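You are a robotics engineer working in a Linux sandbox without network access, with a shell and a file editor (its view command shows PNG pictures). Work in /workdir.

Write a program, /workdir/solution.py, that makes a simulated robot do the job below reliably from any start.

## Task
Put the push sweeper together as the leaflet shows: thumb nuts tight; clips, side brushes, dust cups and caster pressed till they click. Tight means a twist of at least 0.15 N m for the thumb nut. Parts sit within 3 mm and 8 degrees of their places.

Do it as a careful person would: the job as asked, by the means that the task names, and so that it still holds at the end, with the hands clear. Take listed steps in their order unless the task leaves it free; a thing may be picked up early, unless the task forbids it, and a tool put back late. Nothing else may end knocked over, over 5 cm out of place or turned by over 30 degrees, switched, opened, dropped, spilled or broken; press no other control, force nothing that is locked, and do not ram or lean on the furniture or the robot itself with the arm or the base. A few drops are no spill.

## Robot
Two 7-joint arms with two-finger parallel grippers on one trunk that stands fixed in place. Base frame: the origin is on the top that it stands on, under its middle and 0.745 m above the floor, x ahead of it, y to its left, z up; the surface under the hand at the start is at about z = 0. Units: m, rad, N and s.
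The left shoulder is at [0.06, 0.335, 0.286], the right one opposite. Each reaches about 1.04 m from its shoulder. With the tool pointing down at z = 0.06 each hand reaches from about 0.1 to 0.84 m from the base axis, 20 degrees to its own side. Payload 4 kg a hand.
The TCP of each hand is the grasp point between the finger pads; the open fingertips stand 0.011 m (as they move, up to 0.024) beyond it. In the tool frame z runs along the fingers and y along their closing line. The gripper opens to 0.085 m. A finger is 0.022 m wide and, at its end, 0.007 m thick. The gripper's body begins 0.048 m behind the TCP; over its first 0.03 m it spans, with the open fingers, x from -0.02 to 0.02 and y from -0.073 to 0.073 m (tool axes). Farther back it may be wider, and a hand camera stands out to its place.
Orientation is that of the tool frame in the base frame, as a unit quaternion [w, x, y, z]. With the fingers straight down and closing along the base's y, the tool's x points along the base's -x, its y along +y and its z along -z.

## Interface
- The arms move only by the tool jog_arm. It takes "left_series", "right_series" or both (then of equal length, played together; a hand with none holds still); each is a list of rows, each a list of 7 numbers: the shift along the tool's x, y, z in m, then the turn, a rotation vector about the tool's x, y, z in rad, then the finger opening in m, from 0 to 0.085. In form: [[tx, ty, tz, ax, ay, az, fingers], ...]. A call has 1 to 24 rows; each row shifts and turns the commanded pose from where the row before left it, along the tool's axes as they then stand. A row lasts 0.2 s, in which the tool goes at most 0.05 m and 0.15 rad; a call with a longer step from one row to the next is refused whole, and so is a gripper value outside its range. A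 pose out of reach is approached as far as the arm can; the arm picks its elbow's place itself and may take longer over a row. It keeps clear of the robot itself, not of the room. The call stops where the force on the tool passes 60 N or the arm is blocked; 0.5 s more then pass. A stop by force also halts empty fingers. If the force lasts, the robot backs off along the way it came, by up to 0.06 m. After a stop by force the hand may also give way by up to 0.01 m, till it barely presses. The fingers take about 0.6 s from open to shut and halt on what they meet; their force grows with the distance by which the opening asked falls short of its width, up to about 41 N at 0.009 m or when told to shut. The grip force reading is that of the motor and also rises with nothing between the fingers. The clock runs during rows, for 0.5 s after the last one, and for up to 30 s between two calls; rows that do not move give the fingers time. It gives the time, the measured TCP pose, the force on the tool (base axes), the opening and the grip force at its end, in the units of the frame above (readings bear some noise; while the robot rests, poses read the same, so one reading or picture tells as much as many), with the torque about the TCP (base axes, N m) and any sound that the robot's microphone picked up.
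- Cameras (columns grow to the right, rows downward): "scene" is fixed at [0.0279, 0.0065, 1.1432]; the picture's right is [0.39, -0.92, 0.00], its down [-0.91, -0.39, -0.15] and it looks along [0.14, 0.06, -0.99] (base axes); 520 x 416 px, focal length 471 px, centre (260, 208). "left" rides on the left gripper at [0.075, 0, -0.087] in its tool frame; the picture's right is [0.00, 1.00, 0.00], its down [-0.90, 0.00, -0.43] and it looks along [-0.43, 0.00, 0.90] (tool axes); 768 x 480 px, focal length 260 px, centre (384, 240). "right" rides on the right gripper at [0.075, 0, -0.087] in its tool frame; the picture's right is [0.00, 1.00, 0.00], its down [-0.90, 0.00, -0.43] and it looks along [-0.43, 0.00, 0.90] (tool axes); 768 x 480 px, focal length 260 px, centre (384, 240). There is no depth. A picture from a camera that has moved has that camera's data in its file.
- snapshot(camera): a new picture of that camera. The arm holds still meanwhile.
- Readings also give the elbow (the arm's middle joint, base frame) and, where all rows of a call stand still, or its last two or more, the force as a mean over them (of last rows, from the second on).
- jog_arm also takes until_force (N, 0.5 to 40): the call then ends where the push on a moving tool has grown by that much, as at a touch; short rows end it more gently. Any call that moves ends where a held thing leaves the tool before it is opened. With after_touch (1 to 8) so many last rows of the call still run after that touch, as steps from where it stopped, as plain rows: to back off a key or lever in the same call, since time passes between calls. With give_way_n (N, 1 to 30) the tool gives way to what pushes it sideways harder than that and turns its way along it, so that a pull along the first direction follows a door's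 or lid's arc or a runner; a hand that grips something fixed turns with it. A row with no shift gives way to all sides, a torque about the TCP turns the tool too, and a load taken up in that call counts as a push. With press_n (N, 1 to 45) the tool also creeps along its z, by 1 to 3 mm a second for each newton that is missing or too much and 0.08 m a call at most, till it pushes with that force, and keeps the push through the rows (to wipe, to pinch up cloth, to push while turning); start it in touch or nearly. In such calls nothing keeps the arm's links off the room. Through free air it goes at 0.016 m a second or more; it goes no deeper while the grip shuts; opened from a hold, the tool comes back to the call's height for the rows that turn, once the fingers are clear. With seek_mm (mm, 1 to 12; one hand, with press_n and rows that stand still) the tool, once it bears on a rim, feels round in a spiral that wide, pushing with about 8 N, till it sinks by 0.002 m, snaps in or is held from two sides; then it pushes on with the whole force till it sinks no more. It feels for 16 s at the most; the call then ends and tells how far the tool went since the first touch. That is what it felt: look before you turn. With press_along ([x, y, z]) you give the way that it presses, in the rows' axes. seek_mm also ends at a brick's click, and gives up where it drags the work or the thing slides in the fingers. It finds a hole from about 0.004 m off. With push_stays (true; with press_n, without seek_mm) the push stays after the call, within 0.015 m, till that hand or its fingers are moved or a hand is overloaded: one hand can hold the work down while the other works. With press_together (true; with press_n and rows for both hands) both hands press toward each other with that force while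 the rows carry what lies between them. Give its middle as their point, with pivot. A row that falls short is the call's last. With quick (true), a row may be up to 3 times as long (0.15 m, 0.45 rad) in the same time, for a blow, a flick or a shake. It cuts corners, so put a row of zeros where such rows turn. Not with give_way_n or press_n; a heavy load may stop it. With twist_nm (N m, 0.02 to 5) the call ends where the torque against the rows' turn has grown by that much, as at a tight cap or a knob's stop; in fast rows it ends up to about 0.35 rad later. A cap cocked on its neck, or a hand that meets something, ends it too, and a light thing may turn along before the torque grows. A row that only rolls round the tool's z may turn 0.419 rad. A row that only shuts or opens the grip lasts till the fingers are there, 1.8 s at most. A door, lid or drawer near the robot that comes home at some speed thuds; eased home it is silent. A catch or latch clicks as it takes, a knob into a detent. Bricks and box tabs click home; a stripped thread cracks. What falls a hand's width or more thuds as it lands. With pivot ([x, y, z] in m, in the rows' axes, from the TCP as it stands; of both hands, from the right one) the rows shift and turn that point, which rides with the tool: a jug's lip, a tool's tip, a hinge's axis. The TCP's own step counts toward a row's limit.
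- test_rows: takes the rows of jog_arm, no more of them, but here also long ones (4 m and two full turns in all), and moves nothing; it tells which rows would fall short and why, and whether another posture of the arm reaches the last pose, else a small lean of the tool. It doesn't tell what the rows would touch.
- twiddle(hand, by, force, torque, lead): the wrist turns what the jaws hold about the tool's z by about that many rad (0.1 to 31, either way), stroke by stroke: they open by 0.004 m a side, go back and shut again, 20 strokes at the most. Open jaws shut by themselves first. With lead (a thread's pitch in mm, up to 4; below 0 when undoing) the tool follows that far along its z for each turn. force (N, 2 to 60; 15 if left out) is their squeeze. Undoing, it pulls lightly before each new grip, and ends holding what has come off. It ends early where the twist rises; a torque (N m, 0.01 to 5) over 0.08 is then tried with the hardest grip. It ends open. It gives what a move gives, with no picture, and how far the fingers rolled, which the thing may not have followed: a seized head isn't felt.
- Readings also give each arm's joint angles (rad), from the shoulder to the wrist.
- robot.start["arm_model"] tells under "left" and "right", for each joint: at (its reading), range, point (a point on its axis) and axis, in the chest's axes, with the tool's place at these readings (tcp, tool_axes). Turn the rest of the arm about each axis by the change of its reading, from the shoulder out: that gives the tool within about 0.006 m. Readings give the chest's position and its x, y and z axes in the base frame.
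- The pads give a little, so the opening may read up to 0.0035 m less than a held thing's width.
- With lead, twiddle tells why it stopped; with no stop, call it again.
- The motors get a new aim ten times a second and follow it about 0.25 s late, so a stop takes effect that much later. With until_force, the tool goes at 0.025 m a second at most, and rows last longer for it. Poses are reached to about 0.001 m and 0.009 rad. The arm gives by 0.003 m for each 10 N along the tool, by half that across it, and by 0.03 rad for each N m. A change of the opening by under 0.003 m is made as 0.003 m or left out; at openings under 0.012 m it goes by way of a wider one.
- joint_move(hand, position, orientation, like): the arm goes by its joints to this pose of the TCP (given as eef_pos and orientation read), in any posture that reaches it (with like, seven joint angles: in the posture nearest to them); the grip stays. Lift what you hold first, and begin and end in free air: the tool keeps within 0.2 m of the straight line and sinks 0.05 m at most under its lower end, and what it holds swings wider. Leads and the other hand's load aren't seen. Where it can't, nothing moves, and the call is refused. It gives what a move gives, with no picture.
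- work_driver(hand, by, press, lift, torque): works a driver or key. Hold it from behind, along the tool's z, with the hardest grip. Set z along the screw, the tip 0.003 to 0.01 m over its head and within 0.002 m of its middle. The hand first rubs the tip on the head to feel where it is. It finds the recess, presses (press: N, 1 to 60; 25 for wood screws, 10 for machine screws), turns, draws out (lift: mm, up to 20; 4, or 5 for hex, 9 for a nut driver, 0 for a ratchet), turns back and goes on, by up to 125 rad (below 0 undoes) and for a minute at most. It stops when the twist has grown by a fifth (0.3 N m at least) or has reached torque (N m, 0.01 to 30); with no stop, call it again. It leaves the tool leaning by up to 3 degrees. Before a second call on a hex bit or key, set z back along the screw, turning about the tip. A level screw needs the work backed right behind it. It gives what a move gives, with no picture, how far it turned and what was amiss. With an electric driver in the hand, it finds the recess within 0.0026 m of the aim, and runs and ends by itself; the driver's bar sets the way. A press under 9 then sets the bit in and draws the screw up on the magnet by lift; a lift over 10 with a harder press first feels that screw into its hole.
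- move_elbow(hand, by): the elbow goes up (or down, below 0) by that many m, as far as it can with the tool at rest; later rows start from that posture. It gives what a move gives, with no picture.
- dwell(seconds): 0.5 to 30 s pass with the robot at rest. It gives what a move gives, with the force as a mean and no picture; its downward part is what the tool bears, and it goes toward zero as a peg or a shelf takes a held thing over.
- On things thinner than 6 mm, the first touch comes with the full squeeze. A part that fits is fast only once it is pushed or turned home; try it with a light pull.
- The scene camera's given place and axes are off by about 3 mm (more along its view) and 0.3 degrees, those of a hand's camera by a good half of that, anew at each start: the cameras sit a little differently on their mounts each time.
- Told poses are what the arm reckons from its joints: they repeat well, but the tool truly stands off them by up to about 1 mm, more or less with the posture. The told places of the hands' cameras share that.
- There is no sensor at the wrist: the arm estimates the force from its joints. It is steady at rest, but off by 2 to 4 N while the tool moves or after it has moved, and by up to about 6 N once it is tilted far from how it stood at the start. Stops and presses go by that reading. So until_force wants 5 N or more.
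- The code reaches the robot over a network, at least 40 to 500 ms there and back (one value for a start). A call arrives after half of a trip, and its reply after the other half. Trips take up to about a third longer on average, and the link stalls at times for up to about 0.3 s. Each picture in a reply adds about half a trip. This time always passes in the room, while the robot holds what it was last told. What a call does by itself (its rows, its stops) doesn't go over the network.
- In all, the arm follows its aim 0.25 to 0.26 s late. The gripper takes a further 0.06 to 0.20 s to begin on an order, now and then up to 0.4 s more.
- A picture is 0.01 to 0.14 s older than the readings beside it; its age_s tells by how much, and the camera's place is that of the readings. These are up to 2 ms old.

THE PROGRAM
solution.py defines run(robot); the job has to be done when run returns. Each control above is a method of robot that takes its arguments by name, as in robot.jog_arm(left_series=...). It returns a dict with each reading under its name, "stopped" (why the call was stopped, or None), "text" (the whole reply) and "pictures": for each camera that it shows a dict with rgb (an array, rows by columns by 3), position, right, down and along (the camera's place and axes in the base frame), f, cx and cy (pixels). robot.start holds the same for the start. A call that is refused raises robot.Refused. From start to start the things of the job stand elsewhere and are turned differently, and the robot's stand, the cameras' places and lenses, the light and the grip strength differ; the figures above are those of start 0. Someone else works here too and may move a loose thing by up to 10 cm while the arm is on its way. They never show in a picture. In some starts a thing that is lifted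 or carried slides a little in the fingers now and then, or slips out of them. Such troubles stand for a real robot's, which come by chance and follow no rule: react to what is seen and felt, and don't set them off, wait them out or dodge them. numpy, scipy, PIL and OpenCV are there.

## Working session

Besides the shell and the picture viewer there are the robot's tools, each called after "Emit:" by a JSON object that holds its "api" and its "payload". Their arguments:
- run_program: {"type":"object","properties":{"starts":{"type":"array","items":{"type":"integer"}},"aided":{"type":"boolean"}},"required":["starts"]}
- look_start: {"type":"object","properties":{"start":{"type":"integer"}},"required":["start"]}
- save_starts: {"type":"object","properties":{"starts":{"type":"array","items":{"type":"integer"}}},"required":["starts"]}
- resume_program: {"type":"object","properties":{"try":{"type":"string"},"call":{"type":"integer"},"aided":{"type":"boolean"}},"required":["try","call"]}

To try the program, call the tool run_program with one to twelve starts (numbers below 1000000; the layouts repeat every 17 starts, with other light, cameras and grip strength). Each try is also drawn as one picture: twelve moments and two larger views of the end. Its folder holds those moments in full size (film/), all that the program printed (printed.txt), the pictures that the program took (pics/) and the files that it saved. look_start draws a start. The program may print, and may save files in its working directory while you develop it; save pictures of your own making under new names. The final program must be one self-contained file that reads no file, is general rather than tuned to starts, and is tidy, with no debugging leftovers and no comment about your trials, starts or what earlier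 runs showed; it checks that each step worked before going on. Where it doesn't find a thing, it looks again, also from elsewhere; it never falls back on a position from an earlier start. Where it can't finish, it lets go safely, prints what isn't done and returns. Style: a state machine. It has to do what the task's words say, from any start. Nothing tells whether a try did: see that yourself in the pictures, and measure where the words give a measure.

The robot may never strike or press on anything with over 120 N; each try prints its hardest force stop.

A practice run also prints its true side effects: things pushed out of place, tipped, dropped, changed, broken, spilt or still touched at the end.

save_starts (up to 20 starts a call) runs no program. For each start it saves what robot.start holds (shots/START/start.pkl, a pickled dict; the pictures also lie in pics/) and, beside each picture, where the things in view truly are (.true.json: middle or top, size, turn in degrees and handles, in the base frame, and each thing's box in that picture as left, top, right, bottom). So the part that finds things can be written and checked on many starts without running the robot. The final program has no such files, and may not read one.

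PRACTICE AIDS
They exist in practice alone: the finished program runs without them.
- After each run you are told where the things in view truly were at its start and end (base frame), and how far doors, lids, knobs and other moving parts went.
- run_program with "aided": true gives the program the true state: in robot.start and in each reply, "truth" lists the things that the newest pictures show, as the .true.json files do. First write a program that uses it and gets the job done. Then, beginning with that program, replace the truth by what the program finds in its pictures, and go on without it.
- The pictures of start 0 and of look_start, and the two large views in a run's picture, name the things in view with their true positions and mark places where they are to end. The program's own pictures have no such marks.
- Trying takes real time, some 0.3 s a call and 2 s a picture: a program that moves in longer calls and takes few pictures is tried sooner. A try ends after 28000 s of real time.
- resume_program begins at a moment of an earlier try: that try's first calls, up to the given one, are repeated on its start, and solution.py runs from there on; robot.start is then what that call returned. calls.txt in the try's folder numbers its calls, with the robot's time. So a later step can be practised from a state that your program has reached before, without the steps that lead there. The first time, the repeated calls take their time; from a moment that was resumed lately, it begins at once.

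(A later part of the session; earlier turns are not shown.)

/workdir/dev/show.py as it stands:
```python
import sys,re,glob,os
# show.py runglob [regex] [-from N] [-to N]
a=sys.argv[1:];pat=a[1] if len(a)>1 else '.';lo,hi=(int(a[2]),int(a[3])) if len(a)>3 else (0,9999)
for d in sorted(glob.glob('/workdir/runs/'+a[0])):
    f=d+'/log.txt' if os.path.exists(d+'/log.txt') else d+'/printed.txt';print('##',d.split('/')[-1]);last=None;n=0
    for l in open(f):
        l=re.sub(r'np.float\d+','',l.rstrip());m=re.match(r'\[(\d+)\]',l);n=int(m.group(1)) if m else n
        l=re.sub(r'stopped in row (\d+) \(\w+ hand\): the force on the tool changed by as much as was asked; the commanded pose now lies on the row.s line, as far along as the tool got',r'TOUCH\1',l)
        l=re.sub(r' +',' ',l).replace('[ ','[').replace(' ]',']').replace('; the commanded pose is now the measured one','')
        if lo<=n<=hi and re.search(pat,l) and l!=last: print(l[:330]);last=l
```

```bash
cd /workdir && python dev/show.py '021_*' 'twists|idle|stroke|started|TIGHTEN' | cut -c1-220
```

```text
## 021_start38
[542] started 5.5 [1. -3.8 10.1] 0.129
[654] TIGHTEN 1174.0
[664] idle [0.06 0.04 -0.01 0.03 -0.04 -0.02 0.04 -0.01 0.]
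[681] twists [0.14 0.16 0.05 0.05 0.09 0.12 0.12 0.06 0.06 0.04 0.11 0.09 0.14 0.22] [-0.7 -4.9 14.7] [0.38 -0.05 0.41] [0.1 0.1 60.1]
[701] twists [0.08 0.11 0.13 0.17 0.19 0.18 0.16 0.12 0.14 0.13 0.15 -0.03 0.07 0.08] [0.4 -6.1 14.5] [0.33 -0.44 0.03] [-0. -0. 60.1]
[714] twists [0.16 0.1 0.12 0.17 0.14 0.25 0.28] [1.3 -4. 11.8] [0.57 -0.03 1.56] [-0.2 0.1 29.7]
[723] twists [0.33 0.33 0.48] [0.9 -4.7 14.3] [0.28 -0.37 0.22] [-0.1 -0.1 12.2]
[750] started 5.5 [1.4 -3.4 8.1] 0.079
[855] TIGHTEN 1462.0
[865] idle [0.21 0.2 0.18 0.09 0.12 -0.01 0.02 0.08 0.06]
[883] twists [0.05 0.11 0.14 0.14 0.15 0.09 0.03 0. 0.11 0.04 0.08 0.11 0.03 -0.05] [1.1 -1.9 15.4] [-0.5 1.38 0.52] [-0.4 0.1 60.4]
[903] twists [-0.04 -0.05 -0.09 -0.04 -0.02 0.07 0.07 0.09 0.07 0.05 0.06 0.22 0.16 0.11] [1.6 -3.6 11.4] [0.01 0.88 1.23] [-0.4 0. 60.]
[923] twists [-0.16 -0.11 -0.05 -0.04 -0.06 -0.09 -0.08 -0.03 0.04 -0.05 -0.03 -0.03 -0.06 0.] [1.2 -4.3 14.7] [-0.4 0.68 0.42] [-0.1 0. 60.1]
[943] twists [0.03 0.03 0.08 0.01 0.02 -0.02 0.04 0.05 0.11 0.03 -0.02 0.01 0.04 -0.05] [0.4 -5.2 16.1] [-0.37 0.69 0.73] [-0.1 0.2 60.2]
[956] twists [0.01 0.05 0.07 0.02 0.2 0.23 0.28] [-0.2 -3.7 14.3] [0.09 1.13 0.6] [-0.3 -0.1 29.5]
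[965] twists [0.31 0.33 0.38] [-0.3 -6. 15.8] [0.1 0.86 0.12] [0.2 -0.1 12.4]
## 021_start42
[590] started 5.3 [1. 2.6 7.] -0.2
[626] stroke True -0.18 [2.1 1.3 -0.4]
[700] TIGHTEN 1248.0
[710] idle [-0.17 -0.17 -0.34 -0.2 -0.12 -0.16 -0.31 -0.24 -0.17]
[727] twists [0.05 -0.03 -0. 0.05 0.06 0.05 0.15 0.04 0.18 0.09 0.07 0.14 0.04 -0.17] [0.8 3.3 15.2] [0.61 1.03 -1.04] [0. 0.2 60.5]
[748] twists [-0.02 -0.08 0.08 0.03 -0.04 0. 0.04 -0.02 -0.1 0.04 -0.09 -0.08 -0.07 -0.09] [-1.8 1.4 12.4] [0.23 0.53 1.34] [-0. 0.7 60.]
[768] twists [-0.04 -0.11 -0.15 -0.05 0.15 0.01 0.14 0.11 0.01 -0.02 0.07 0.02 -0.05 -0.12] [0.8 3.1 15.8] [0.31 0.15 0.4] [-0.2 0.3 60.4]
[785] twists [0.18 -0.1 0.01 -0.02 0.06 0.05 0.15 0.04 0.08 0.31 0.31] [1.8 1.9 12.] [0.15 0.33 1.72] [-0.2 0.5 46.7]
[797] twists [0.03 -0.07 0.08 0.18 0.34 0.37] [0.1 3.3 9.9] [0.53 0.06 2.17] [-0.2 0.3 25.1]
[860] started 4.9 [2.8 4.6 7.2] -0.175
[931] stroke True -0.14 [-0.3 0.6 0.4]
[973] TIGHTEN 1663.2
[983] idle [-0.2 -0.1 -0.32 -0.36 -0.23 -0.24 -0.17 -0.22 -0.17]
[1000] twists [-0.1 0.1 0.01 -0.03 0.03 -0.05 -0.05 -0.03 0. -0.02 0. 0.07 0.11 0.05] [1.6 2.3 16.1] [0.32 0.46 -0.62] [-0.3 0.3 60.7]
[1020] twists [-0.01 -0.08 0. 0.09 0.18 0.2 0.09 0.21 0.14 0.06 0.03 0.07 -0.08 0.02] [-0.4 4. 19.1] [0.46 0.08 -0.68] [-0. 0.3 60.5]
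[1040] twists [0.1 0.16 -0.08 0.21 0.06 0.18 0.08 0.04 0.01 -0.11 -0.07 -0.08 -0.13 -0.13] [0.8 6.6 15.6] [0.61 -0.28 -0.79] [-0.3 0.4 60.8]
[1053] twists [-0.1 0.15 0.18 0.13 0.02 0.24 0.38] [-3.9 5.2 15.2] [0.19 -0.28 -0.99] [-0.1 0.3 30.]
[1067] twists [0.26 0.31 0.03 0.16 0.21 0.15 0.18 0.34] [0.7 4.1 13.2] [0.83 -0.41 1.17] [-0.2 0.1 34.]
[1076] twists [0.25 0.33 0.36] [1.4 4.3 13.6] [0.79 -0.48 -0.32] [-0.1 0. 12.2]
## 021_start43
[478] started 5.1 [0. 2.3 8.1] 0.041
[582] TIGHTEN 1208.4
[592] idle [-0.14 -0.17 -0.11 -0.06 -0.13 -0.22 -0.23 -0.2 -0.05]
[609] twists [0.17 0.01 0.04 0.06 0.16 -0. 0.07 0.07 0.22 0.09 0.09 0.05 0.05 0.1] [-0.5 2.7 13.9] [-0.34 0.71 -0.48] [0.1 -0.2 60.3]
[629] twists [0.09 -0.01 0.02 -0. 0.08 0.09 0.08 -0.01 0.01 0.06 0.02 0.06 -0.08 0.05] [-2.6 4.3 15.2] [-0.31 1.5 -1.56] [0.1 -0. 60.4]
[649] twists [0.15 0.04 0.12 0.04 0.08 -0.02 0.15 -0.01 0.14 -0. 0.02 0.01 0.06 0.04] [-1.5 3.6 15.2] [-0.45 0.56 -1.66] [0. -0.2 60.1]
[669] twists [-0.01 0.03 0.04 0.14 -0.03 0.07 0.07 0.08 -0. 0.06 -0.02 0.18 0.13 0.15] [-0.2 2.5 13.] [-0.54 1.67 -2.1] [-0. -0.2 60.]
[681] twists [0.15 0.25 0.05 0.25 0.27 0.4] [-2.8 2.8 15.4] [-0.27 1. -2.09] [0.1 -0. 25.6]
[691] twists [0.24 0.35 0.36] [-3.4 3. 11.] [-0.38 0.48 1.81] [0.1 -0.1 12.7]
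[745] started 6.0 [-1.6 0.4 7.2] 0.19
[858] TIGHTEN 1671.5
[868] idle [0.12 0.14 0.02 0.04 0.08 0.1 0.14 0.09 0.1]
[885] twists [-0.02 0.05 0.02 0.04 0.06 -0.08 -0.06 0.04 0.02 0.1 0.02 0.03 -0.09 0.06] [-5.7 0.7 14.3] [-0.23 1.1 0.36] [0.1 -0.1 60.1]
[905] twists [-0.14 -0.02 0.02 -0. 0.02 0.04 -0. 0.03 0.04 -0.08 -0.07 0.06 -0.05 0.06] [-2.5 -0.7 13.] [0.1 0.49 0.69] [0. -0.1 60.2]
[920] twists [0.1 0.02 0.03 -0.06 0.1 0.16 0.14 0.29 0.41] [-2.9 0. 11.] [0.17 0.53 1.4] [0.1 -0.2 38.4]
[930] twists [0.14 0.19 0.23 0.28] [-3.1 -1.1 10.8] [-0.37 0.67 0.85] [0.2 0.1 16.8]
## 021_start44
[464] started 5.5 [-1.9 0.7 6.8] 0.26
[570] TIGHTEN 1083.4
[580] idle [0.15 0.05 0.19 0.06 0.26 0.19 0.17 0.16 0.1]
[597] twists [-0.08 -0.01 -0.04 0. 0.02 0.09 0.04 0.07 -0.07 0.07 -0.01 0.03 -0.01 0.] [-4.1 -1.3 17.1] [0.6 0.36 -0.64] [-0.4 0.2 60.]
[617] twists [0. -0.02 -0.03 -0.07 0.05 -0.15 -0.1 -0.06 -0.09 -0.01 0.07 -0.04 0.02 -0.05] [-2.6 -2.4 14.8] [0.48 0.83 -0.31] [-0.3 0.1 60.5]
[637] twists [-0.03 -0.05 0.02 -0.03 0.08 0.11 0.02 0. 0.02 0.08 0.07 0. 0. 0.08] [-3.4 0.2 18.3] [0.19 0.34 -0.91] [0.1 -0.1 60.3]
[657] twists [0.1 -0.11 0.02 0.03 -0.06 0.08 -0.05 -0.06 -0.12 0.02 -0.03 -0.02 0.17 0.08] [-2.7 -2.4 18.1] [0.5 0.49 -1.07] [-0. -0.3 60.5]
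[669] twists [0.19 0.06 0.06 0.17 0.23 0.36] [-2.4 -0.9 16.5] [0.54 0.79 -0.84] [-0.2 -0.1 25.4]
[680] twists [0.15 0.01 0.19 0.41 0.37] [-0.8 -0.9 12.6] [0.44 0.75 0.54] [-0.2 0.2 21.1]
[732] started 5.0 [-1.9 -2.1 7.4] 0.239
[849] TIGHTEN 1523.5
[859] idle [0.21 0.27 0.17 0.1 0.21 0.13 0.14 0.27 0.16]
[870] twists [-0.06 0.03 0.06 -0.01 0.01 0.2 0.1 0.36] [-2.3 -2.6 15.1] [-0.31 0.96 -0.97] [-0.4 -0.1 33.6]
[879] twists [0.23 0.36 0.42] [-1.6 -3.9 16.1] [-1.09 0. -0.8] [0.1 -0.1 12.1]
## 021_start45
## 021_start57
[544] started 1.2 [0.9 1.3 7.6] -0.005
[552] TIGHTEN 1003.0
[562] idle [0.08 -0.06 -0.03 0. 0.03 0.07 0.01 -0.06 0.04]
[579] twists [0.06 0.15 0.12 0.11 0.09 0.12 0.07 0.13 0.17 0.16 0.15 0.16 0.22 0.09] [-0.9 -1.3 18.2] [-0.31 1.15 0.2] [-0.6 -0. 60.]
[599] twists [0.06 0.02 0.02 0.08 0.05 0.19 0.13 0.14 0.12 0.07 0.04 0.05 0.05 0.07] [-2.3 -0.8 19.2] [-0.16 1.39 0.24] [-0.5 -0.5 60.1]
[619] twists [0.01 -0.01 0.03 0.09 0.18 0.05 0.09 0.12 0.02 0.09 0.03 0.19 0.07 0.01] [-2.8 -0.5 18.5] [-0.45 0.67 0.16] [-0.5 -0.3 59.8]
[639] twists [0.13 0.14 0.04 0.09 0.19 0.21 0.08 0.16 0.03 0.13 0.14 0.15 0.11 0.07] [-2. -0.4 19.1] [-0.25 0.63 -0.17] [-0.7 -0.1 59.9]
[659] twists [0.11 0.02 0.09 0.09 0.08 0.05 0.07 0.09 0.08 0.12 0.11 0.11 0.1 0.19] [0.1 2.3 15.] [0.09 0.82 -0.06] [-0.6 0.1 59.8]
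[679] twists [0.12 0.07 0.14 0.15 0.05 0.07 0.1 0.02 0.13 0.03 0.05 0. 0.11 0.19] [-1.4 1.9 16.5] [0.18 0.82 -0.77] [-0.7 -0.1 60.]
[699] twists [-0.05 0.06 0.07 0.12 0.06 0.09 0.02 0.12 0.04 0.06 0.08 0.14 0.1 0.13] [-0.2 -0.8 19.] [0.09 0.4 -0.4] [-0.6 -0.1 60.1]
[719] twists [0.07 0.18 0.04 0.06 0.13 0.09 0.09 0.1 0.09 0.09 0.03 0.01 0.16 0.16] [-0.7 0.1 19.7] [-0.21 0.73 -0.66] [-0.6 -0. 60.1]
[739] twists [0. 0.11 0.08 0.12 0.03 0.09 0.1 0.06 0.11 0.08 0.21 0.08 0.07 0.06] [-2.7 1.2 18.9] [-0.08 0.97 -0.58] [-0.7 0.1 60.4]
[759] twists [0.09 0.14 0.15 0.02 0.08 0.15 0.15 0.09 0.09 0.03 0.2 0.06 0.16 0.07] [-0.8 3.3 14.6] [-0.03 0.48 -0.3] [-0.9 0. 60.1]
[780] twists [0.15 0.05 0.12 0.19 0.11 0.17 0.16 0.04 0.15 0.06 0.13 0.09 0.24 0.12] [-0.4 0.3 17.7] [-0.46 1.08 -0.25] [-0.7 -0. 60.2]
[800] twists [0.11 0.09 0.13 0.09 0.12 0.08 0.09 0.01 0.17 0.1 0.03 0.1 0.12 0.08] [-2.7 0. 18.3] [-0.76 1.2 -0.94] [-0.3 0.1 60.1]
[803] !! TIGHTEN: the thumb nut doesn't get tight
[809] TIGHTEN 1235.0
[819] idle [0.03 0.01 -0.02 0.14 0.02 0.05 0.02 -0.07 0.02]
[836] twists [0.09 0.15 0.05 0.07 0.13 0.07 0.04 0.09 0.12 0.11 0.13 0.23 0.25 0.19] [-3.3 0.2 17.9] [-0.13 1.11 -0.15] [-0.4 0.1 59.8]
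[856] twists [0.18 0.16 0.09 0.08 0.21 0.09 0.03 0.06 0.15 0.11 0.07 0.13 0.12 0.04] [0.3 0.3 19.7] [-0.1 1.21 -0.01] [-0.6 -0.1 59.8]
[876] twists [0.05 0.16 0.11 0.18 0.08 0.13 0.16 0.11 0.11 0.05 0.05 0.08 0.05 0.1] [-0.6 0.1 20.5] [-0.26 1.12 -0.33] [-0.7 0.2 59.9]
[896] twists [0.05 0.1 0.08 0.14 0.16 0.11 0.07 0.08 0.11 0.19 0.11 0.12 0.05 -0.02] [0.6 1.8 15.] [-0.09 1.47 -0.47] [-0.5 -0. 60.]
[916] twists [-0. -0.01 0.11 0.12 0.1 0.01 0.02 0.1 0.05 0.06 0.14 0.09 0.03 -0.04] [-1.9 -1.4 19.4] [0.27 1.67 -0.34] [-0.3 0.1 60.2]
[936] twists [0.06 0.09 0.11 0.07 0.1 0.05 0.05 0.05 0.01 0.02 0.16 0.05 0.14 0.15] [-2. -0.1 17.3] [0.12 1.1 -0.4] [-0.5 0. 60.]
[956] twists [0.01 0.01 0.01 0.03 0.01 -0.02 0.05 0.07 0.09 0.02 0.15 0.1 0.2 0.1] [-1.1 2.3 15.7] [0.18 1.58 -0.15] [-0.5 0.3 60.2]
[976] twists [0.13 0.13 0.06 -0.01 0.04 0.08 0.14 0.04 0.08 0.18 0.08 0.12 0.02 0.03] [-1.2 3.5 16.7] [-0.07 1.89 -0.73] [-0.4 0.2 60.1]
[996] twists [0.12 0.15 0.11 0.16 0.04 0.1 0.06 0.04 0.05 0.08 0.06 0.13 0.04 0.16] [-2.8 3.2 17.6] [0.35 1.42 -0.78] [-0.4 0.1 60.1]
[1016] twists [0.05 0.08 0. 0.11 0.1 0.06 0.07 0.02 -0.02 0. 0.08 0.06 0.03 -0.06] [-1.8 -0.5 18.] [-0.19 1.4 -0.62] [-0.3 -0. 60.3]
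[1036] twists [0.05 0.1 0. 0.12 0.07 0.03 0.06 -0.04 0.04 0.16 0.11 0.14 0.07 0.02] [-1.6 1.4 18.] [0.09 1.92 -0.77] [-0.6 0.2 60.3]
[1056] twists [0.2 0.17 0.06 0.03 0.1 0.13 0.15 0.05 0.01 0.06 0.1 0.17 0.18 0.05] [-0.8 0.5 18.5] [0.3 1.65 -1.07] [-0.5 0.3 60.4]
[1059] !! TIGHTEN: the thumb nut doesn't get tight
[1065] TIGHTEN 1467.2
[1075] idle [0.1 0.17 0.06 0.09 0.01 0.02 0.01 -0.02 0.05]
[1092] twists [0.02 0.04 0.07 0.14 0.09 0.13 0.13 0. 0.03 0.08 0.07 0.05 0.03 0.12] [-1.3 -0.6 18.4] [-0.25 1.05 -0.26] [-0.4 0.3 60.1]
[1112] twists [0.11 0.09 0.02 0.03 0.06 0.05 -0.01 0.12 -0.02 0.05 0.07 0.07 0.09 0.15] [-0.9 -1.9 17.4] [-0.05 0.77 0.24] [-0.5 0. 59.6]
[1132] twists [0.03 -0.01 -0.01 0.08 0.08 0.05 0.03 -0.05 0.03 0.05 0.04 0.07 0.03 0.17] [-2. -0.8 18.3] [-0.18 0.84 -0.12] [-0.8 -0. 59.9]
[1152] twists [-0.04 -0.02 0.02 -0.09 -0.04 -0.02 0.06 0.07 -0.05 0.02 0.03 0.11 -0. -0.] [-1.8 -1.5 19.5] [-0.22 0.95 -0.55] [-0.5 -0.1 60.2]
[1172] twists [-0.02 0.02 0.03 0.11 0.07 -0. -0.01 0.05 -0.11 0.02 0.01 -0.02 0.11 -0.06] [-1.7 -0.3 16.4] [-0.46 0.46 -0.73] [-0.5 0. 59.9]
[1192] twists [-0. 0.05 0.11 0.13 0.06 -0.05 -0.04 -0.12 -0.07 0.04 -0.03 0.19 0.04 -0.01] [-0.7 0.2 19.1] [-0.29 0.91 -1.28] [-0.3 0.1 60.3]
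[1212] twists [0.08 0.04 -0.01 -0.04 0.07 -0.02 0.04 -0.06 -0. -0.01 0.01 0.14 0.02 0.02] [-0.6 1. 16.2] [0.07 1.23 -0.88] [-0.6 0.2 60.]
[1232] twists [0. -0.04 0.04 -0.02 0.02 -0.11 -0.01 0.03 0.07 -0.03 0.07 0.02 0. 0.1] [-1.2 -0.3 19.5] [-0.31 1.08 -1.14] [-0.7 0.2 60.1]
[1252] twists [0.07 0.14 -0.01 -0.03 0.01 0.1 -0.12 0.03 0.01 -0.05 0.08 0.07 -0.03 -0.05] [0.5 0.6 16.1] [-0.41 0.68 -1.53] [-0.7 0.2 60.2]
[1272] twists [-0.02 0.02 0.06 0.06 -0.12 0.02 0.05 0.06 -0.04 0.02 0.01 -0.04 0.05 -0.01] [-2.2 -0.6 17.1] [0.05 1.31 -1.7] [-0.5 0.4 60.4]
[1292] twists [0.04 -0.02 0.06 -0.01 -0.04 -0.06 -0.08 -0.08 0.03 -0.03 0.04 -0.04 -0.01 0.12] [0.5 2.7 17.6] [0.2 1.35 -1.83] [-0.6 0.2 60.3]
[1313] twists [0.05 0.04 0.02 -0.04 0.05 0.1 0.1 -0.01 0.04 0.12 0.01 0.14 0.05 0.04] [-0.4 0.1 18.] [0.15 1.09 -0.08] [-0.4 0. 59.8]
[1316] !! TIGHTEN: the thumb nut doesn't get tight
[1322] TIGHTEN 1700.7
[1332] idle [-0.07 -0.05 -0.01 -0.02 0. -0.02 0. -0.08 -0.04]
[1349] twists [0.08 -0. 0.08 0.02 0.03 0.16 0.17 0.25 0.12 0.25 0.17 0.15 0.27 0.29] [-1.6 -1.2 17.4] [-0.27 0.57 0.09] [-0.5 0. 59.9]
[1368] twists [0.07 0.1 0.05 0.05 0.09 -0.01 0.05 0.15 0.15 0.14 0.16 0.28 0.23] [-1.6 -0.5 18.7] [-0.18 0.72 0.1] [-0.7 -0.1 55.7]
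[1388] twists [0.08 0.02 0.08 0.03 0.17 0.14 0.22 0.16 0.15 0.15 0.24 0.17 0.16 0.11] [0.4 0.9 17.1] [-0.34 1.25 0.4] [-0.6 -0.3 59.9]
[1408] twists [0.01 0.09 0.08 0.11 0.15 0.08 0.08 0.09 0.08 0.21 0.16 0.06 0.16 0.2] [-1.1 0.6 19.3] [0.07 1.02 -0.04] [-0.4 0. 59.8]
[1428] twists [0.12 0.05 0.02 0.08 0.14 0.06 0.11 0.1 0.05 0.06 0.12 0.05 0.22 0.08] [-1.2 0.9 18.9] [-0. 1.57 0.12] [-0.5 0. 60.2]
[1446] twists [0.1 0.07 -0.02 0.16 0.21 0.12 0.14 0.17 0.2 0.17 0.25 0.26] [-0.7 0.5 18.2] [-0.25 1. 0.22] [-0.6 -0.1 51.3]
[1466] twists [0.14 0.13 0.06 0.12 0.06 0.11 0.1 0.13 0.14 0.12 0.09 0.16 0.05 0.07] [-1.7 -0.5 18.5] [-0.24 1.02 0.15] [-0.6 -0.1 60.3]
[1486] twists [0.1 0.17 0.04 0.12 0.08 0.19 0.12 0.1 0.14 0.19 0.08 0.11 0.11 0.17] [-0.4 -1.1 17.6] [-0.11 0.49 -0.04] [-0.5 -0.1 60.2]
[1502] twists [0.21 0.2 0.02 0.09 0.08 0.18 0.18 0.14 0.27 0.26] [-1. 1. 18.4] [-0.47 0.54 0.04] [-0.5 0. 43.]
[1522] twists [0.14 0.09 0.12 0.08 0.18 0.06 0.13 0.19 0.23 0.15 0.07 0.07 0.18 0.18] [-1. 2.6 20.3] [0.23 1.74 0.24] [-0.7 0.1 59.9]
[1542] twists [0.02 0.07 0.05 0.12 0.12 0.06 0.08 0.05 0.15 0.04 0.19 0.2 0.09 0.09] [-1.8 -0.6 19.1] [0.2 0.79 -0.27] [-0.6 0.1 60.]
[1562] twists [0.09 0.11 0.1 0.12 0.08 0.13 0.14 0.16 0.14 0.03 0.08 0.18 0.12 0.14] [-1.4 1.2 18.2] [0.13 1.21 0.06] [-0.4 0.1 59.9]
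[1565] !! TIGHTEN: the thumb nut doesn't get tight
[1571] TIGHTEN 1925.1
[1581] idle [-0.02 -0.06 0.03 -0.03 -0.04 -0.07 0.08 -0.04 -0.08]
[1592] twists [0.11 -0.01 0.07 0.01 0.08 0.14 0.27 0.22] [-1.8 -1.4 17.5] [-0.11 0.86 0.66] [-0.5 -0. 34.]
[1612] twists [0.1 0.05 0.12 0.13 0.06 0.14 0.09 0.17 0.11 0.18 0.15 0.21 0.12 0.21] [-1.1 -1.1 16.8] [-0.32 0.66 0.38] [-0.3 -0.1 59.8]
[1632] twists [0.12 0.1 0.08 0.1 0.09 0.09 0.01 0.12 0.09 0.09 0.18 0.07 0.08 0.14] [-2.3 -0.5 17.9] [0.1 1.1 -0.24] [-0.6 0. 59.9]
[1652] twists [0.06 0.17 0.13 -0.12 0.04 0.08 0.05 0.09 0.02 0.03 0.07 0.08 0.14 0.06] [-2.2 0.3 19.] [0.19 0.91 -0.65] [-0.6 0.2 59.8]
[1672] twists [0.05 0.07 0.19 0.08 0.12 0.04 0.1 0.04 0.07 0.05 0.1 0.14 0.09 0.01] [-0.1 3.5 14.7] [0.08 1.08 -0.33] [-0.7 0.1 60.]
[1692] twists [0.16 0.16 0.11 0.13 0.15 0.12 0.1 0.04 0.05 0.15 0.19 0.12 0.13 0.12] [-1.2 1.4 15.5] [0.09 0.79 -0.26] [-0.3 -0. 60.2]
[1712] twists [0.13 0.02 -0.01 0.08 0.09 0.15 0.11 0.01 0.05 0.01 0.08 0.01 -0.01 0.1] [-0.9 2.7 18.5] [0.34 1.17 -0.25] [-0.6 0.1 60.]
[1732] twists [0.06 0.05 0.01 0.07 0.02 0.07 0.01 0.06 0.11 0.05 0.13 0.11 0.1 0.14] [-2.3 -0.4 17.7] [0.26 1.02 -0.34] [-0.6 0.2 59.9]
[1752] twists [0.18 0.09 0.05 0.01 -0.03 0.06 -0. 0.08 0.13 0.17 0.16 0.15 0.1 0.15] [0.4 0.2 18.7] [0.1 0.76 0.02] [-0.6 -0.1 60.2]
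[1772] twists [0.1 0.11 0. 0.1 0.13 0.09 0.04 0.08 0.07 0.02 0.18 0.1 0.13 0.14] [2.5 1.6 17.5] [0.22 1.23 0.22] [-0.8 -0.1 60.]
[1792] twists [0.18 0.1 0.1 0.09 0.12 0.15 0.06 0.01 0.1 0.11 0.15 0.14 0.18 0.2] [-0.9 0.8 17.] [0.5 0.51 0.25] [-0.4 -0.1 60.4]
[1812] twists [0.08 0.09 0.1 -0.01 0.08 0.08 0.14 0.22 0.12 0.05 0.06 0.09 -0. 0.14] [0.6 -0.1 18.4] [0.78 0.91 -0.04] [-0.4 -0.2 60.5]
[1815] !! TIGHTEN: the thumb nut doesn't get tight
[1821] TIGHTEN 2151.2
[1831] idle [-0.01 0.03 -0.02 -0. -0.09 0.02 -0.06 -0.09 -0.04]
[1848] twists [0.06 0.07 0.07 0.15 0.05 0.11 0.16 0.18 0.23 0.15 0.09 0.18 0.14 0.17] [-1.2 0.9 19.4] [-0.2 0.44 0.01] [-0.6 -0.2 59.8]
[1868] twists [0.11 0.11 0.11 0.05 0.19 0.06 0.14 0.08 0.12 0.24 0.1 0.1 0.16 0.17] [-0.3 0.3 19.5] [-0.22 1. -0.04] [-0.4 0. 59.6]
[1888] twists [0.07 0.07 0.11 0.26 0.17 0.12 0.01 0.07 0.08 0.18 0.08 0.18 0.17 0.14] [-1. -0.3 19.] [-0.34 0.94 0.03] [-0.5 -0.2 59.9]
[1908] twists [0.19 0.12 0.09 0.1 0.17 0.05 0.18 0.17 0.11 0.19 0.11 0.2 0.22 0.14] [-2.2 -0.5 19.9] [-0.1 1.27 0.07] [-0.7 -0.1 60.]
[1928] twists [0.09 0.02 0.17 0.08 0.11 0.08 0.02 -0.01 0.04 0.07 0.12 0.06 0.08 0.14] [-0.7 1.8 19.4] [0.22 1.18 -0.03] [-0.5 0.2 59.9]
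[1948] twists [0.12 0.12 0.04 0.08 0.09 0.11 0.06 0.11 0.18 0.16 0.17 0.12 0.17 0.14] [-0.6 2.3 17.2] [0.1 1.25 -0.] [-0.8 -0.1 59.8]
[1968] twists [-0.04 0.03 0.04 -0. 0.04 0.02 -0. 0.03 -0.04 0.16 0.14 0.21 0.21 0.12] [-0.2 2.3 19.4] [0.1 1.38 0.06] [-0.9 0.2 59.9]
[1988] twists [0.11 0.1 0.08 0.03 0.07 0.08 0.04 0.11 0.17 0.18 0.13 0.03 0.1 0.12] [-0.5 1.6 19.2] [-0.04 1.23 -0.03] [-0.4 0.3 60.2]
[2008] twists [-0.11 0.05 0.05 -0.12 0.01 0.09 0.16 0.07 0.09 0.05 0.04 0.07 0.15 0.14] [0.5 2.7 15.6] [0.32 1.34 0.07] [-0.7 0.1 60.]
[2028] twists [0.01 -0.04 0.09 0.17 0.05 0.14 0.13 0.02 0.07 0.22 0.18 0.17 0.11 0.09] [-1.9 3.6 18.9] [0.22 1.31 0.14] [-0.6 0.1 60.2]
[2048] twists [0.07 0.09 0.18 0.09 0.06 0.06 0.08 0.09 -0.01 0.16 0.15 0. 0.09 0.16] [-2.6 1.6 18.9] [0.34 1.29 0.32] [-0.8 0.1 60.]
[2069] twists [0.09 0.12 0.17 0.07 0.07 0.15 0.03 0. 0.05 0.15 0.1 0.08 0.11 0.1] [-0.9 -1.1 20.9] [-0.22 0.5 -0.02] [-0.8 0. 59.8]
[2072] !! TIGHTEN: the thumb nut doesn't get tight
[2078] TIGHTEN 2383.3
[2088] idle [0.01 -0.08 -0.04 -0.05 -0.09 0.07 -0.02 -0.13 -0.]
[2105] twists [0.09 0.13 0.1 0.06 0.13 0.11 0.09 0.06 0.05 0.1 0.11 0.12 0.25 0.21] [-1.2 0.8 19.1] [-0.03 1.04 0.5] [-0.9 0. 59.6]
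[2125] twists [0.08 0.08 -0.02 0.12 0.07 0.09 0.06 0.09 0.17 0.08 0.04 0.07 0.24 0.13] [-1.6 0.7 17.4] [-0.17 0.91 0.48] [-0.7 -0.2 59.9]
[2145] twists [0.15 0.08 0.14 0.23 0.09 0.12 0.1 0.12 0.14 0.17 0.02 0.09 0.16 0.09] [-1.1 -1. 17.2] [0.06 1.14 -0.01] [-0.6 -0.1 60.]
[2161] twists [0.08 0.16 0.19 0.16 0.19 0.15 0.12 0.25 0.2 0.26] [-1. 0.1 18.6] [0.03 0.8 0.44] [-0.3 -0.1 42.8]
[2181] twists [0.09 0.03 0.14 0.14 0.14 0.11 0.17 0.12 0.13 0.07 0.14 -0.05 0.12 0.15] [-1.5 -1.3 19.4] [0.42 1.74 0.28] [-0.5 -0.4 60.]
[2197] twists [0.03 0.16 0.32 0.14 0.13 0.09 0.12 0.17 0.21 0.29] [0.2 -0.6 20.1] [0.51 1.7 0.43] [-0.4 -0.1 42.6]
[2217] twists [0.1 0.21 0.06 0.11 0.19 0.11 0.04 0.04 0.17 0.1 0.09 0.11 0.12 0.07] [-0.5 1.8 17.7] [0.4 2.23 -0.1] [-0.5 -0.1 60.1]
[2237] twists [0.17 -0.01 0.16 0.21 0.07 0.1 0.07 0.06 0.05 0.15 0.16 0.08 0.19 0.18] [-1.5 1.7 19.7] [0.85 1.85 -0.11] [-0.6 0.1 60.2]
[2258] twists [0.07 -0.03 0.1 0.18 0.1 0.09 0.15 0.1 0.1 0.15 0.22 0.15 0.13 0.2] [-1.4 2.2 20.1] [-0.49 1.08 0.13] [-0.5 0.2 60.2]
[2271] twists [0.13 0.12 0.15 0.08 0.27 0.2 0.2] [-1.7 1.1 17.] [-0.2 0.81 0.47] [-0.5 0.3 29.9]
[2291] twists [0.08 0.12 0.12 0.18 0.13 0.19 0.07 0.15 0.18 0.14 0.11 0.21 0.15 0.2] [-2.7 -1.9 20.] [-0.21 0.82 -0.12] [-0.4 0.1 60.1]
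[2311] twists [0.12 0.12 0.08 0.03 0.07 -0.02 0.06 0.18 0.06 0.1 0.14 0.11 0.26 0.18] [1.2 0.2 19.9] [-0.32 0.79 0.02] [-0.6 0.6 60.]
[2314] !! TIGHTEN: the thumb nut doesn't get tight
[2320] TIGHTEN 2602.2
[2330] idle [0.01 0.03 0.02 -0.01 -0.07 0.06 0.05 0.03 -0.08]
[2347] twists [0.06 0.03 0.09 0.06 0.16 0.09 0.11 0.13 0.09 0.15 0.06 0.07 0.17 0.19] [-2.5 -1.9 20.2] [0.15 0.67 -0.09] [-0.5 -0.2 59.8]
[2367] twists [0.01 0.03 0.1 0.13 0.08 0.09 0.08 0.11 -0.02 0.11 0.04 0.06 0.06 0.1] [-1.8 -0.4 17.1] [0. 0.81 -0.05] [-0.5 -0.1 60.]
[2387] twists [0.11 0.1 0.23 0.12 -0.07 0.02 0.08 0.08 0.09 0.1 0.05 0.15 0.09 0.26] [-1.4 0.5 18.9] [0.09 0.97 -0.13] [-0.4 0.1 59.8]
[2407] twists [0.1 0.13 0.04 0.05 0.08 0.13 0.02 0.09 0.06 0.2 0.15 0.17 0.19 0.05] [-1.7 -0.1 16.] [-0.19 1.09 -0.09] [-0.4 0.1 59.9]
[2427] twists [0.07 0.03 -0.01 0.1 0.03 0.18 0.07 0.13 0.13 -0.06 0.12 0.14 0.01 -0.02] [-1.5 0.5 17.3] [-0.22 0.52 -0.37] [-0.5 0.1 59.9]
[2447] twists [0.1 0.15 0.03 0.15 0.09 0.03 0.06 -0.05 0.02 0.07 0.01 0.2 0.06 0.15] [-1.8 1.5 20.2] [-0.18 0.87 -0.01] [-0.4 -0.1 60.1]
[2467] twists [0.01 0.07 0.09 0.05 0.03 -0.04 0.12 0.06 0.11 0.11 0.11 0.02 0.11 0.2] [1.6 0.9 16.2] [0.04 1.13 -0.28] [-0.6 0.2 59.8]
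[2487] twists [0.07 -0.1 0.02 -0.06 0.03 0.05 0.02 0.09 0.05 0.09 0.08 0.1 0.03 0.1] [-1.2 3.7 18.8] [-0.23 1.1 -0.72] [-0.8 0.2 59.9]
[2507] twists [0.02 0.08 0.08 0.08 0.03 0. -0.04 -0.06 0.02 0.14 0.07 0.01 0.12 0.09] [-2.2 0.7 19.6] [-0.08 0.1 -0.58] [-0.6 0.2 60.]
[2527] twists [0.04 0.15 0.24 0.05 0.07 0.06 0.13 0.06 0.07 -0.02 0.02 0.14 0.12 0.09] [-0.1 0.8 16.] [-0.06 0.43 -0.65] [-0.3 0.1 60.]
[2547] twists [0.04 0.17 0.09 -0.01 0.15 0.09 0.12 0.11 0.06 -0.03 -0.02 0.05 0.07 0.06] [-1.9 -1.1 18.2] [-0.53 0.39 -0.87] [-0.6 0.2 60.3]
[2567] twists [0.09 0.09 0.02 -0.06 0.05 0.02 0.07 0.07 0.05 0.05 0.15 0.06 0.09 0.09] [-0.3 -0.5 19.5] [-0.34 0.72 -0.66] [-0.6 -0.1 60.1]
[2570] !! TIGHTEN: the thumb nut doesn't get tight
[2576] TIGHTEN 2835.1
[2586] idle [-0.03 0.04 0.09 -0.04 -0.05 -0.01 0.04 0. -0.07]
[2603] twists [0.14 0.09 0.12 0.19 0.02 0.11 0.24 0.07 0.12 0.19 0.18 0.18 0.12 0.12] [-0.9 -1.2 19.1] [-0.36 0.89 0.1] [-0.6 -0.2 59.9]
[2623] twists [0.17 0.11 0.11 0.07 0.06 0.08 0.09 0.05 0.1 0.05 0.13 0.12 0.02 0.15] [-0.3 3.3 19.2] [0.08 0.94 -0.13] [-0.4 -0.3 59.8]
[2643] twists [0.1 0.03 0.06 0.2 0.07 -0.01 0.18 0.06 0.13 0.08 0.14 0.08 0.09 0.16] [-2.6 -0.3 19.4] [-0.13 0.73 -0.25] [-0.7 0.2 59.9]
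[2663] twists [0.07 0.06 0.08 0.14 0.08 0.06 -0.01 -0.01 0.01 0.11 0.17 0.05 0.19 0.11] [-2.3 1.7 17.8] [-0.09 0.89 -0.66] [-0.6 0. 60.]
[2683] twists [0.13 0.05 0.09 0.03 0.05 0.14 0.07 0.01 0.03 -0. 0.01 0.04 0.1 0.13] [-2.1 -0.6 20.1] [-0.24 -0.44 -0.33] [-0.5 -0.1 60.]
[2703] twists [0.07 0.03 0.04 0.05 0.04 0.05 -0.01 0.12 0.14 0.07 0.13 0.15 0.16 0.12] [-1. -0.7 18.4] [-0.19 0.47 0.13] [-0.5 -0.2 59.9]
[2723] twists [0.02 0.05 0.05 -0. -0.04 0.08 0.12 0.02 -0.02 0.16 0.16 0.1 0.16 0.19] [-1.5 1. 15.9] [0.03 0.2 -0.17] [-0.6 0. 60.1]
[2743] twists [0.07 0.06 0.07 0.16 0.19 0.13 0.1 -0.04 -0.01 0.02 -0.03 0.05 0.02 0.04] [-1.3 -0.5 19.7] [0.03 0.63 -0.27] [-0.4 -0. 59.9]
[2763] twists [0.03 0.03 0.12 -0.01 -0.05 -0.01 0.11 -0. 0.02 0.05 0.05 0.04 0.05 0.09] [-1.5 0.3 16.6] [0.09 -0.46 -0.67] [-0.7 0.2 60.3]
[2783] twists [0.08 0.02 -0. 0. 0.12 0.04 0.15 0.04 0.03 0.12 0.03 0.13 0.11 0.12] [-0.5 0.4 16.5] [0.34 -0.22 -1.19] [-0.7 -0.2 60.2]
[2804] twists [0.03 0.13 0.08 0.22 0.17 0.09 0.01 0.04 0.12 -0.04 0.06 0.04 0.19 0.07] [-1.6 -1.7 15.5] [-0.41 0.93 0.18] [-0.4 -0.2 59.9]
[2824] twists [0.07 0.04 0.13 0.15 0.13 0.07 0.03 -0. -0.07 0.07 0.05 0.18 0.1 0.02] [-0.5 0.9 19.] [-0.46 0.74 -0.13] [-0.7 0.1 59.6]
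[2827] !! TIGHTEN: the thumb nut doesn't get tight
[2833] TIGHTEN 3068.1
[2843] idle [-0.04 -0. 0.02 0.03 -0.08 -0. -0.12 0.01 -0.11]
[2856] twists [0.1 0.13 0.12 0.11 0.15 0.15 0.12 0.15 0.28 0.26] [-0.8 0.4 20.3] [0.04 0.5 0.49] [-0.6 -0.2 42.6]
[2876] twists [0.08 0.08 0.12 0.21 0.17 0.15 0.12 0.09 0.28 0.09 0.11 0.04 0.11 0.11] [-1.6 2.3 16.4] [-0.1 0.73 0.49] [-0.8 -0.2 60.]
[2896] twists [0.09 0.1 0.11 0.19 0.19 0.15 0.13 0.13 0.08 0.19 0.17 0.16 0.12 0.24] [-0.2 0.7 18.8] [0.47 1.6 0.41] [-0.7 -0.1 59.7]
[2916] twists [0.13 0.07 0.13 0.13 0.08 0.13 0.16 0.19 0.17 0.21 0.15 0.1 0.18 0.1] [-0.3 2.7 19.] [0.04 1.24 0.2] [-0.5 0.1 60.1]
[2936] twists [0.14 0.02 0.14 0.06 0.18 0.14 0.06 0.21 0.2 0.2 0.14 0.11 0.09 0.14] [-0.1 -2.1 18.5] [0.3 1.11 0.06] [-0.7 -0.1 60.]
[2956] twists [0.1 0.07 0.05 0.06 0.12 0.07 0.2 0.13 0.18 0.25 0.19 0.16 0.2 0.19] [-2.5 0.4 19.8] [0.58 0.57 0.19] [-0.6 0. 60.2]
[2976] twists [0.16 0.12 0.02 0.18 0.07 0.15 0.13 0.13 0.13 0.13 0.22 0.08 0.11 0.16] [-0.2 0.8 19.1] [0.27 1.22 -0.09] [-0.6 0.1 59.8]
[2996] twists [0.09 0.13 0.09 0.11 0.12 0.12 0.06 -0.02 0.03 0.09 0.12 0.11 0.22 0.09] [1.8 2.5 15.8] [0.33 1.05 0.13] [-0.8 0.1 60.2]
[3016] twists [0.1 0.06 -0. 0.12 0.18 0.12 -0.01 0.02 0.01 0.16 0.23 0.05 0.12 0.22] [0.7 1.5 15.5] [0.46 1.22 -0.] [-0.5 -0. 60.2]
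[3036] twists [0.12 0.04 0.02 0.13 0.07 0.15 0.05 0.03 0.14 0.08 0.08 0.09 0.1 0.2] [-0.8 3.4 16.4] [0.72 0.58 0.23] [-0.5 -0.2 60.1]
[3057] twists [0.11 0.26 0.15 0.15 0.19 0.13 0.16 0.2 0.14 0.28 0.18 0.18 -0.01 0.13] [-2.3 1.7 18.9] [-0.32 1.02 0.13] [-0.7 -0. 59.7]
[3075] twists [0.19 0.1 0.03 0.1 0.09 0.16 0.09 0.16 0.21 0.15 0.25 0.25] [-0.8 1.5 19.7] [-0.14 0.3 0.27] [-0.7 0.1 51.]
[3078] !! TIGHTEN: the thumb nut doesn't get tight
[3084] TIGHTEN 3295.0
[3094] idle [-0.03 0.08 -0.01 -0.02 0.02 -0.06 -0.04 0.04 0.02]
[3111] twists [0.12 0.11 0.12 0.07 0.15 0.25 0.14 0.14 0.12 0.12 0.12 0.1 0.19 0.07] [-0.6 0. 20.8] [0.43 1.43 0.08] [-0.6 -0.1 60.]
[3131] twists [0.06 0.13 0.14 0.01 0.11 0.07 0.05 0.05 0.09 0.18 0.15 0.1 0.16 0.11] [-1. 1.4 19.6] [-0.03 1.41 0.2] [-0.6 -0.3 59.7]
[3151] twists [0.11 0.05 -0. 0.08 0.03 0.04 0.08 -0.03 0.07 0.12 0.13 0.05 0.12 0.04] [-2.5 3.7 19.2] [-0.28 1.51 0.31] [-0.9 0.1 59.9]
[3171] twists [0.07 0.09 0.09 0.02 0.08 0.15 0.16 0.15 0.12 0.1 0.08 0.02 0.06 -0.04] [-0.4 0.6 20.6] [0.13 0.77 0.07] [-0.6 -0.2 60.]
[3191] twists [0.01 -0.09 -0.01 0.05 0.02 0.04 0.07 0.06 0.03 0.09 0.1 0.02 0.05 0.1] [-2.3 1.4 19.1] [0.36 0.77 0.05] [-0.6 0.1 60.1]
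[3211] twists [0.01 0.05 0.12 0.1 0.05 0.12 0.07 0.04 0.1 0.09 0.15 0.08 0.16 0.01] [-0.3 0.6 17.8] [0.51 1.75 0.37] [-0.9 -0.1 59.9]
[3231] twists [0.06 0.12 0.02 0.06 0.04 0.1 0.11 0.11 0.06 0.03 0.06 0.05 0.08 0.14] [-0.5 1.1 19.6] [0.57 0.9 0.3] [-0.8 -0.1 59.9]
[3251] twists [-0.02 0.01 0.09 0.05 0.02 0.05 0.12 0.07 0.05 0.09 0.06 0.08 0.18 0.07] [-2. 3.2 18.6] [0.65 1.99 0.17] [-0.8 -0.4 60.]
[3271] twists [0.08 0.12 0.09 0.1 -0.04 0.1 0.02 0.03 0.1 0. 0.11 0. 0.11 0.18] [-0.1 2.9 20.1] [0.54 1.74 0.22] [-1.1 -0.3 60.2]
[3291] twists [0.11 0.1 0.07 0.11 0.08 0.1 0.08 0.15 0.17 0.15 0.04 -0.01 0.07 0.08] [-0.4 2.9 18.6] [0.82 1.74 0.18] [-0.8 -0.1 60.]
[3311] twists [-0.06 0.08 -0.05 -0.03 0. 0.07 0.09 0.15 0.11 0.16 0.14 0.01 0.05 0.17] [0.2 3.6 20.7] [0.74 1.68 0.46] [-1. -0.3 60.1]
[3332] twists [0.09 0.01 0.02 0.01 0.08 0.05 0.11 0.07 0.1 0.09 0.21 0.18 0.09 0.08] [-2.2 -1.3 20.6] [-0.56 0.48 0.24] [-0.5 -0.2 60.2]
[3335] !! TIGHTEN: the thumb nut doesn't get tight
[3341] TIGHTEN 3529.7
[3351] idle [-0.06 -0.05 -0.03 0.08 -0.09 -0.11 -0.08 -0.01 0.02]
[3368] twists [0.14 0.16 0.14 0.18 0.08 0.15 0.12 0.12 0.14 0.17 0.06 0.19 0.18 0.17] [0.3 0.1 19.8] [0.01 0.45 0.23] [-0.5 -0.1 60.]
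[3388] twists [0.04 0.05 0.16 0.1 0.2 0.15 0.11 0.1 0.14 0.04 0.09 0.15 0.14 0.17] [-0.6 0.9 18.8] [-0.16 1.16 0.06] [-0.6 0.1 60.]
[3408] twists [0.13 0.08 0.1 0.07 0.01 0.14 0.03 0.15 0.09 0.24 0.17 0.08 0.08 0.17] [-0.8 -0.7 20.7] [-0.06 1.21 0.1] [-0.8 -0.1 59.7]
[3428] twists [-0.01 0.07 0.19 0.06 0.13 0.22 0.18 0.12 0.05 0.2 0.16 0.16 0.17 0.07] [-3.2 0.6 18.7] [-0.03 1.36 0.39] [-0.7 -0.2 60.1]
[3448] twists [0.03 0.05 0.09 0.07 -0.03 0.09 0.02 0.06 0.12 0.26 0.25 0.1 0.26 0.08] [0. 1.5 17.7] [-0.25 0.88 -0.1] [-0.6 0.2 60.]
[3468] twists [0.05 0.09 0.07 -0.05 -0. -0.02 0.02 -0.02 0.03 0.13 0.05 -0.01 0.15 0.12] [0. 1.2 17.4] [0.1 0.74 -0.59] [-0.2 0.1 60.2]
[3488] twists [0.14 0.11 0.03 0.11 0.16 0.13 0.05 0.1 0.14 0.08 0.08 0.16 0.07 0.01] [-1.5 0.4 17.3] [0.17 1.49 -0.45] [-0.6 0.1 60.3]
[3508] twists [0.12 0.05 0.11 0.1 0.12 0.13 0.08 0.1 0.15 0.03 0.07 0.07 0.12 0.09] [-0.2 -0.8 21.4] [0.04 1.52 -0.17] [-0.7 -0. 60.4]
[3528] twists [0.08 0.15 0.11 0.11 0.08 -0.01 0.06 0.07 0.02 0.11 0.15 0.11 0. 0.13] [-2.1 1.1 15.9] [0.2 1.66 -0.59] [-0.3 0.1 60.3]
[3548] twists [0.14 0.04 0. 0.1 0.04 0.01 0.03 0.02 0.17 0.07 -0.04 0.12 0.03 0.15] [-2.4 2.7 16.4] [0.47 1.32 -0.84] [-0.5 -0.1 60.3]
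[3568] twists [0.21 0.13 0.1 0.08 0.03 0.07 0.06 0.12 0.06 0.12 0.2 0.13 0.1 0.09] [-0.4 -0.3 16.4] [0.3 1.61 -1.04] [-0.4 -0. 60.4]
[3588] twists [0.16 0.07 0.07 0.05 0.15 0.09 0.06 0.09 0.1 0.1 0.03 0.01 0.18 0.18] [-0.6 2.1 17.5] [0.23 1.58 -0.58] [-0.7 0.1 60.3]
[3591] !! TIGHTEN: the thumb nut doesn't get tight
[3598] TIGHTEN 3763.6
[3608] idle [0.12 -0.04 -0.11 0.02 0.08 0.03 -0.04 0. -0.03]
[3625] twists [-0.01 0.04 0. 0.03 0.04 0.05 0.11 0.13 0.18 0.01 0.07 0.04 0.02 0.04] [-1.3 0.7 20.1] [-0.31 0.56 0.14] [-0.7 0.1 59.9]
[3645] twists [0.04 0.06 0.03 0.01 -0.03 0.14 0.06 0.01 0.09 0.09 0.17 0.12 -0.03 0.01] [-2.2 1.8 20.3] [-0.54 0.81 0.13] [-0.7 -0. 59.8]
[3665] twists [-0.01 0.09 0.09 0.09 0.11 0.02 0.13 0.05 0.07 0.17 -0. 0.04 0.13 0.08] [0.3 0.2 20.8] [-0.32 1.05 0.08] [-0.7 -0. 60.]
[3685] twists [0.07 0.06 0.06 0.05 0.07 0.17 0.08 0.04 0.16 0.11 0.1 0.19 0.05 0.05] [-2.7 2.6 21.5] [0.1 1.25 -0.08] [-0.5 -0.1 59.8]
[3705] twists [-0.01 0.03 0. -0.03 0.04 0.03 -0.02 -0.02 -0.07 0.11 0.16 0.09 0.1 -0.02] [-0.5 0.9 17.2] [0.02 0.69 -0.14] [-0.5 0.2 60.]
[3725] twists [0.22 0.1 0.05 0.02 -0.09 -0.05 -0.03 0.02 0.02 0.05 -0.03 0.05 0.01 0.03] [-1.2 0.1 16.5] [0.19 0.28 0.08] [-0.8 0.1 60.1]
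[3745] twists [0.14 0.1 0.05 -0.1 0.12 0.07 0.08 0.12 0.06 0.08 0.04 0.06 -0.02 0.07] [0.9 2.3 17.3] [0.12 1. -0.07] [-0.7 0.1 60.4]
[3765] twists [-0.05 -0.04 0.02 0.06 0.04 0.09 0.08 -0.01 -0.02 0.07 0.12 0.1 0.05 0.08] [0.1 3.3 15.8] [0.26 0.68 -0.84] [-0.6 0.2 60.2]
[3785] twists [0.09 0.1 0.04 0.06 0.04 0.01 0.06 0.04 -0.01 0.01 0.05 0.1 0.03 -0.05] [-0.5 1.5 18.2] [0.19 0.63 -0.78] [-0.5 0.1 60.2]
[3805] twists [-0.02 0.04 0.03 0.09 0.02 0.06 0.08 0.04 0.1 0.04 -0.04 -0. -0.02 0.04] [-0.5 2.5 16.6] [-0.08 1.36 -1.02] [-0.6 -0.1 60.1]
[3826] twists [0.08 0.11 0.12 0.13 0.07 0.08 0.12 0.08 0.01 0.09 0.08 0.17 0.13 0.12] [-2.8 1.9 19.9] [-0.01 1.23 0.12] [-0.7 0.2 59.8]
[3846] twists [0.1 -0.03 0.11 0.08 -0.03 0.01 0.06 0.07 0.06 0.13 0.15 0.13 0.05 0.12] [-1.9 -1. 20.2] [-0.2 1.14 0.18] [-0.8 -0.1 60.]
[3849] !! TIGHTEN: the thumb nut doesn't get tight
[3855] TIGHTEN 3997.6
[3865] idle [-0.03 0. -0.14 -0.11 -0.12 -0.14 -0.07 -0.09 -0.1]
[3878] twists [0.12 0.15 0.11 0.09 0.17 0.18 0.13 0.27 0.16 0.35] [1. 3.9 18.4] [0.1 0.88 0.28] [-0.4 -0.1 42.7]
[3898] twists [0.11 0.11 0.12 0.23 0.17 0.19 0.26 0.16 0.16 0.18 0.15 0.17 0.04 0.16] [-2. 2.7 16.1] [0.1 0.85 0.32] [-0.6 0. 59.9]
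[3915] twists [0.15 0.19 0.14 0.21 0.11 0.14 0.14 0.08 0.26 0.16 0.28] [-1. 0.9 17.3] [0.18 0.79 0.19] [-0.5 -0.1 47.]
[3935] twists [0.14 0.12 0.21 0.09 0.13 0.05 0.11 0.05 0.12 0.22 0.15 0.23 0.18 0.22] [-1.2 0.9 16.4] [0.34 1.23 0.15] [-0.4 0.1 59.7]
[3955] twists [0.16 0.17 0.15 0.14 0.1 0.15 0.21 0.22 0.12 0.28 0.12 0.1 0.16 0.17] [-2. 1.1 17.5] [0.42 1.21 -0.12] [-0.6 -0.2 60.]
[3971] twists [0.22 0.18 0.18 0.2 0.17 0.13 0.19 0.2 0.21 0.23] [-1.3 2.7 12.5] [0.47 1.44 0.3] [-0.8 -0. 42.9]
[3991] twists [0.23 0.14 0.2 0.22 0.16 0.18 0.07 0.13 0.26 0.15 0.06 0.17 0.13 0.19] [-0.4 0.1 16.1] [0.72 1.6 0.12] [-0.6 -0. 60.3]
[4002] twists [0.15 0.22 0.24 0.26] [-0.4 0.9 17.3] [-0.04 0.97 1.13] [-0.2 -0.3 16.8]
[4015] twists [0.08 -0.01 0.05 0.06 0.1 0.3 0.3] [-1.8 1.3 16.1] [0.57 0.95 0.8] [-0.3 -0.1 29.6]
[4031] twists [0.14 0.18 0.17 0.18 0.03 0.19 0.17 0.13 0.28 0.23] [-3. 3.2 17.5] [0.51 1.26 0.23] [-0.6 -0.1 42.7]
[4050] twists [0.12 0.06 0.08 0.09 0.07 0.18 0.24 0.2 0.15 0.11 0.26 0.2 0.2] [-1.2 0. 16.8] [0.88 1.96 0.04] [-0.7 -0.2 55.7]
[4061] twists [0.18 0.16 0.21 0.2 0.24] [-0.3 1.9 17.9] [1.35 1.23 0.02] [-0.5 -0.3 21.2]
```

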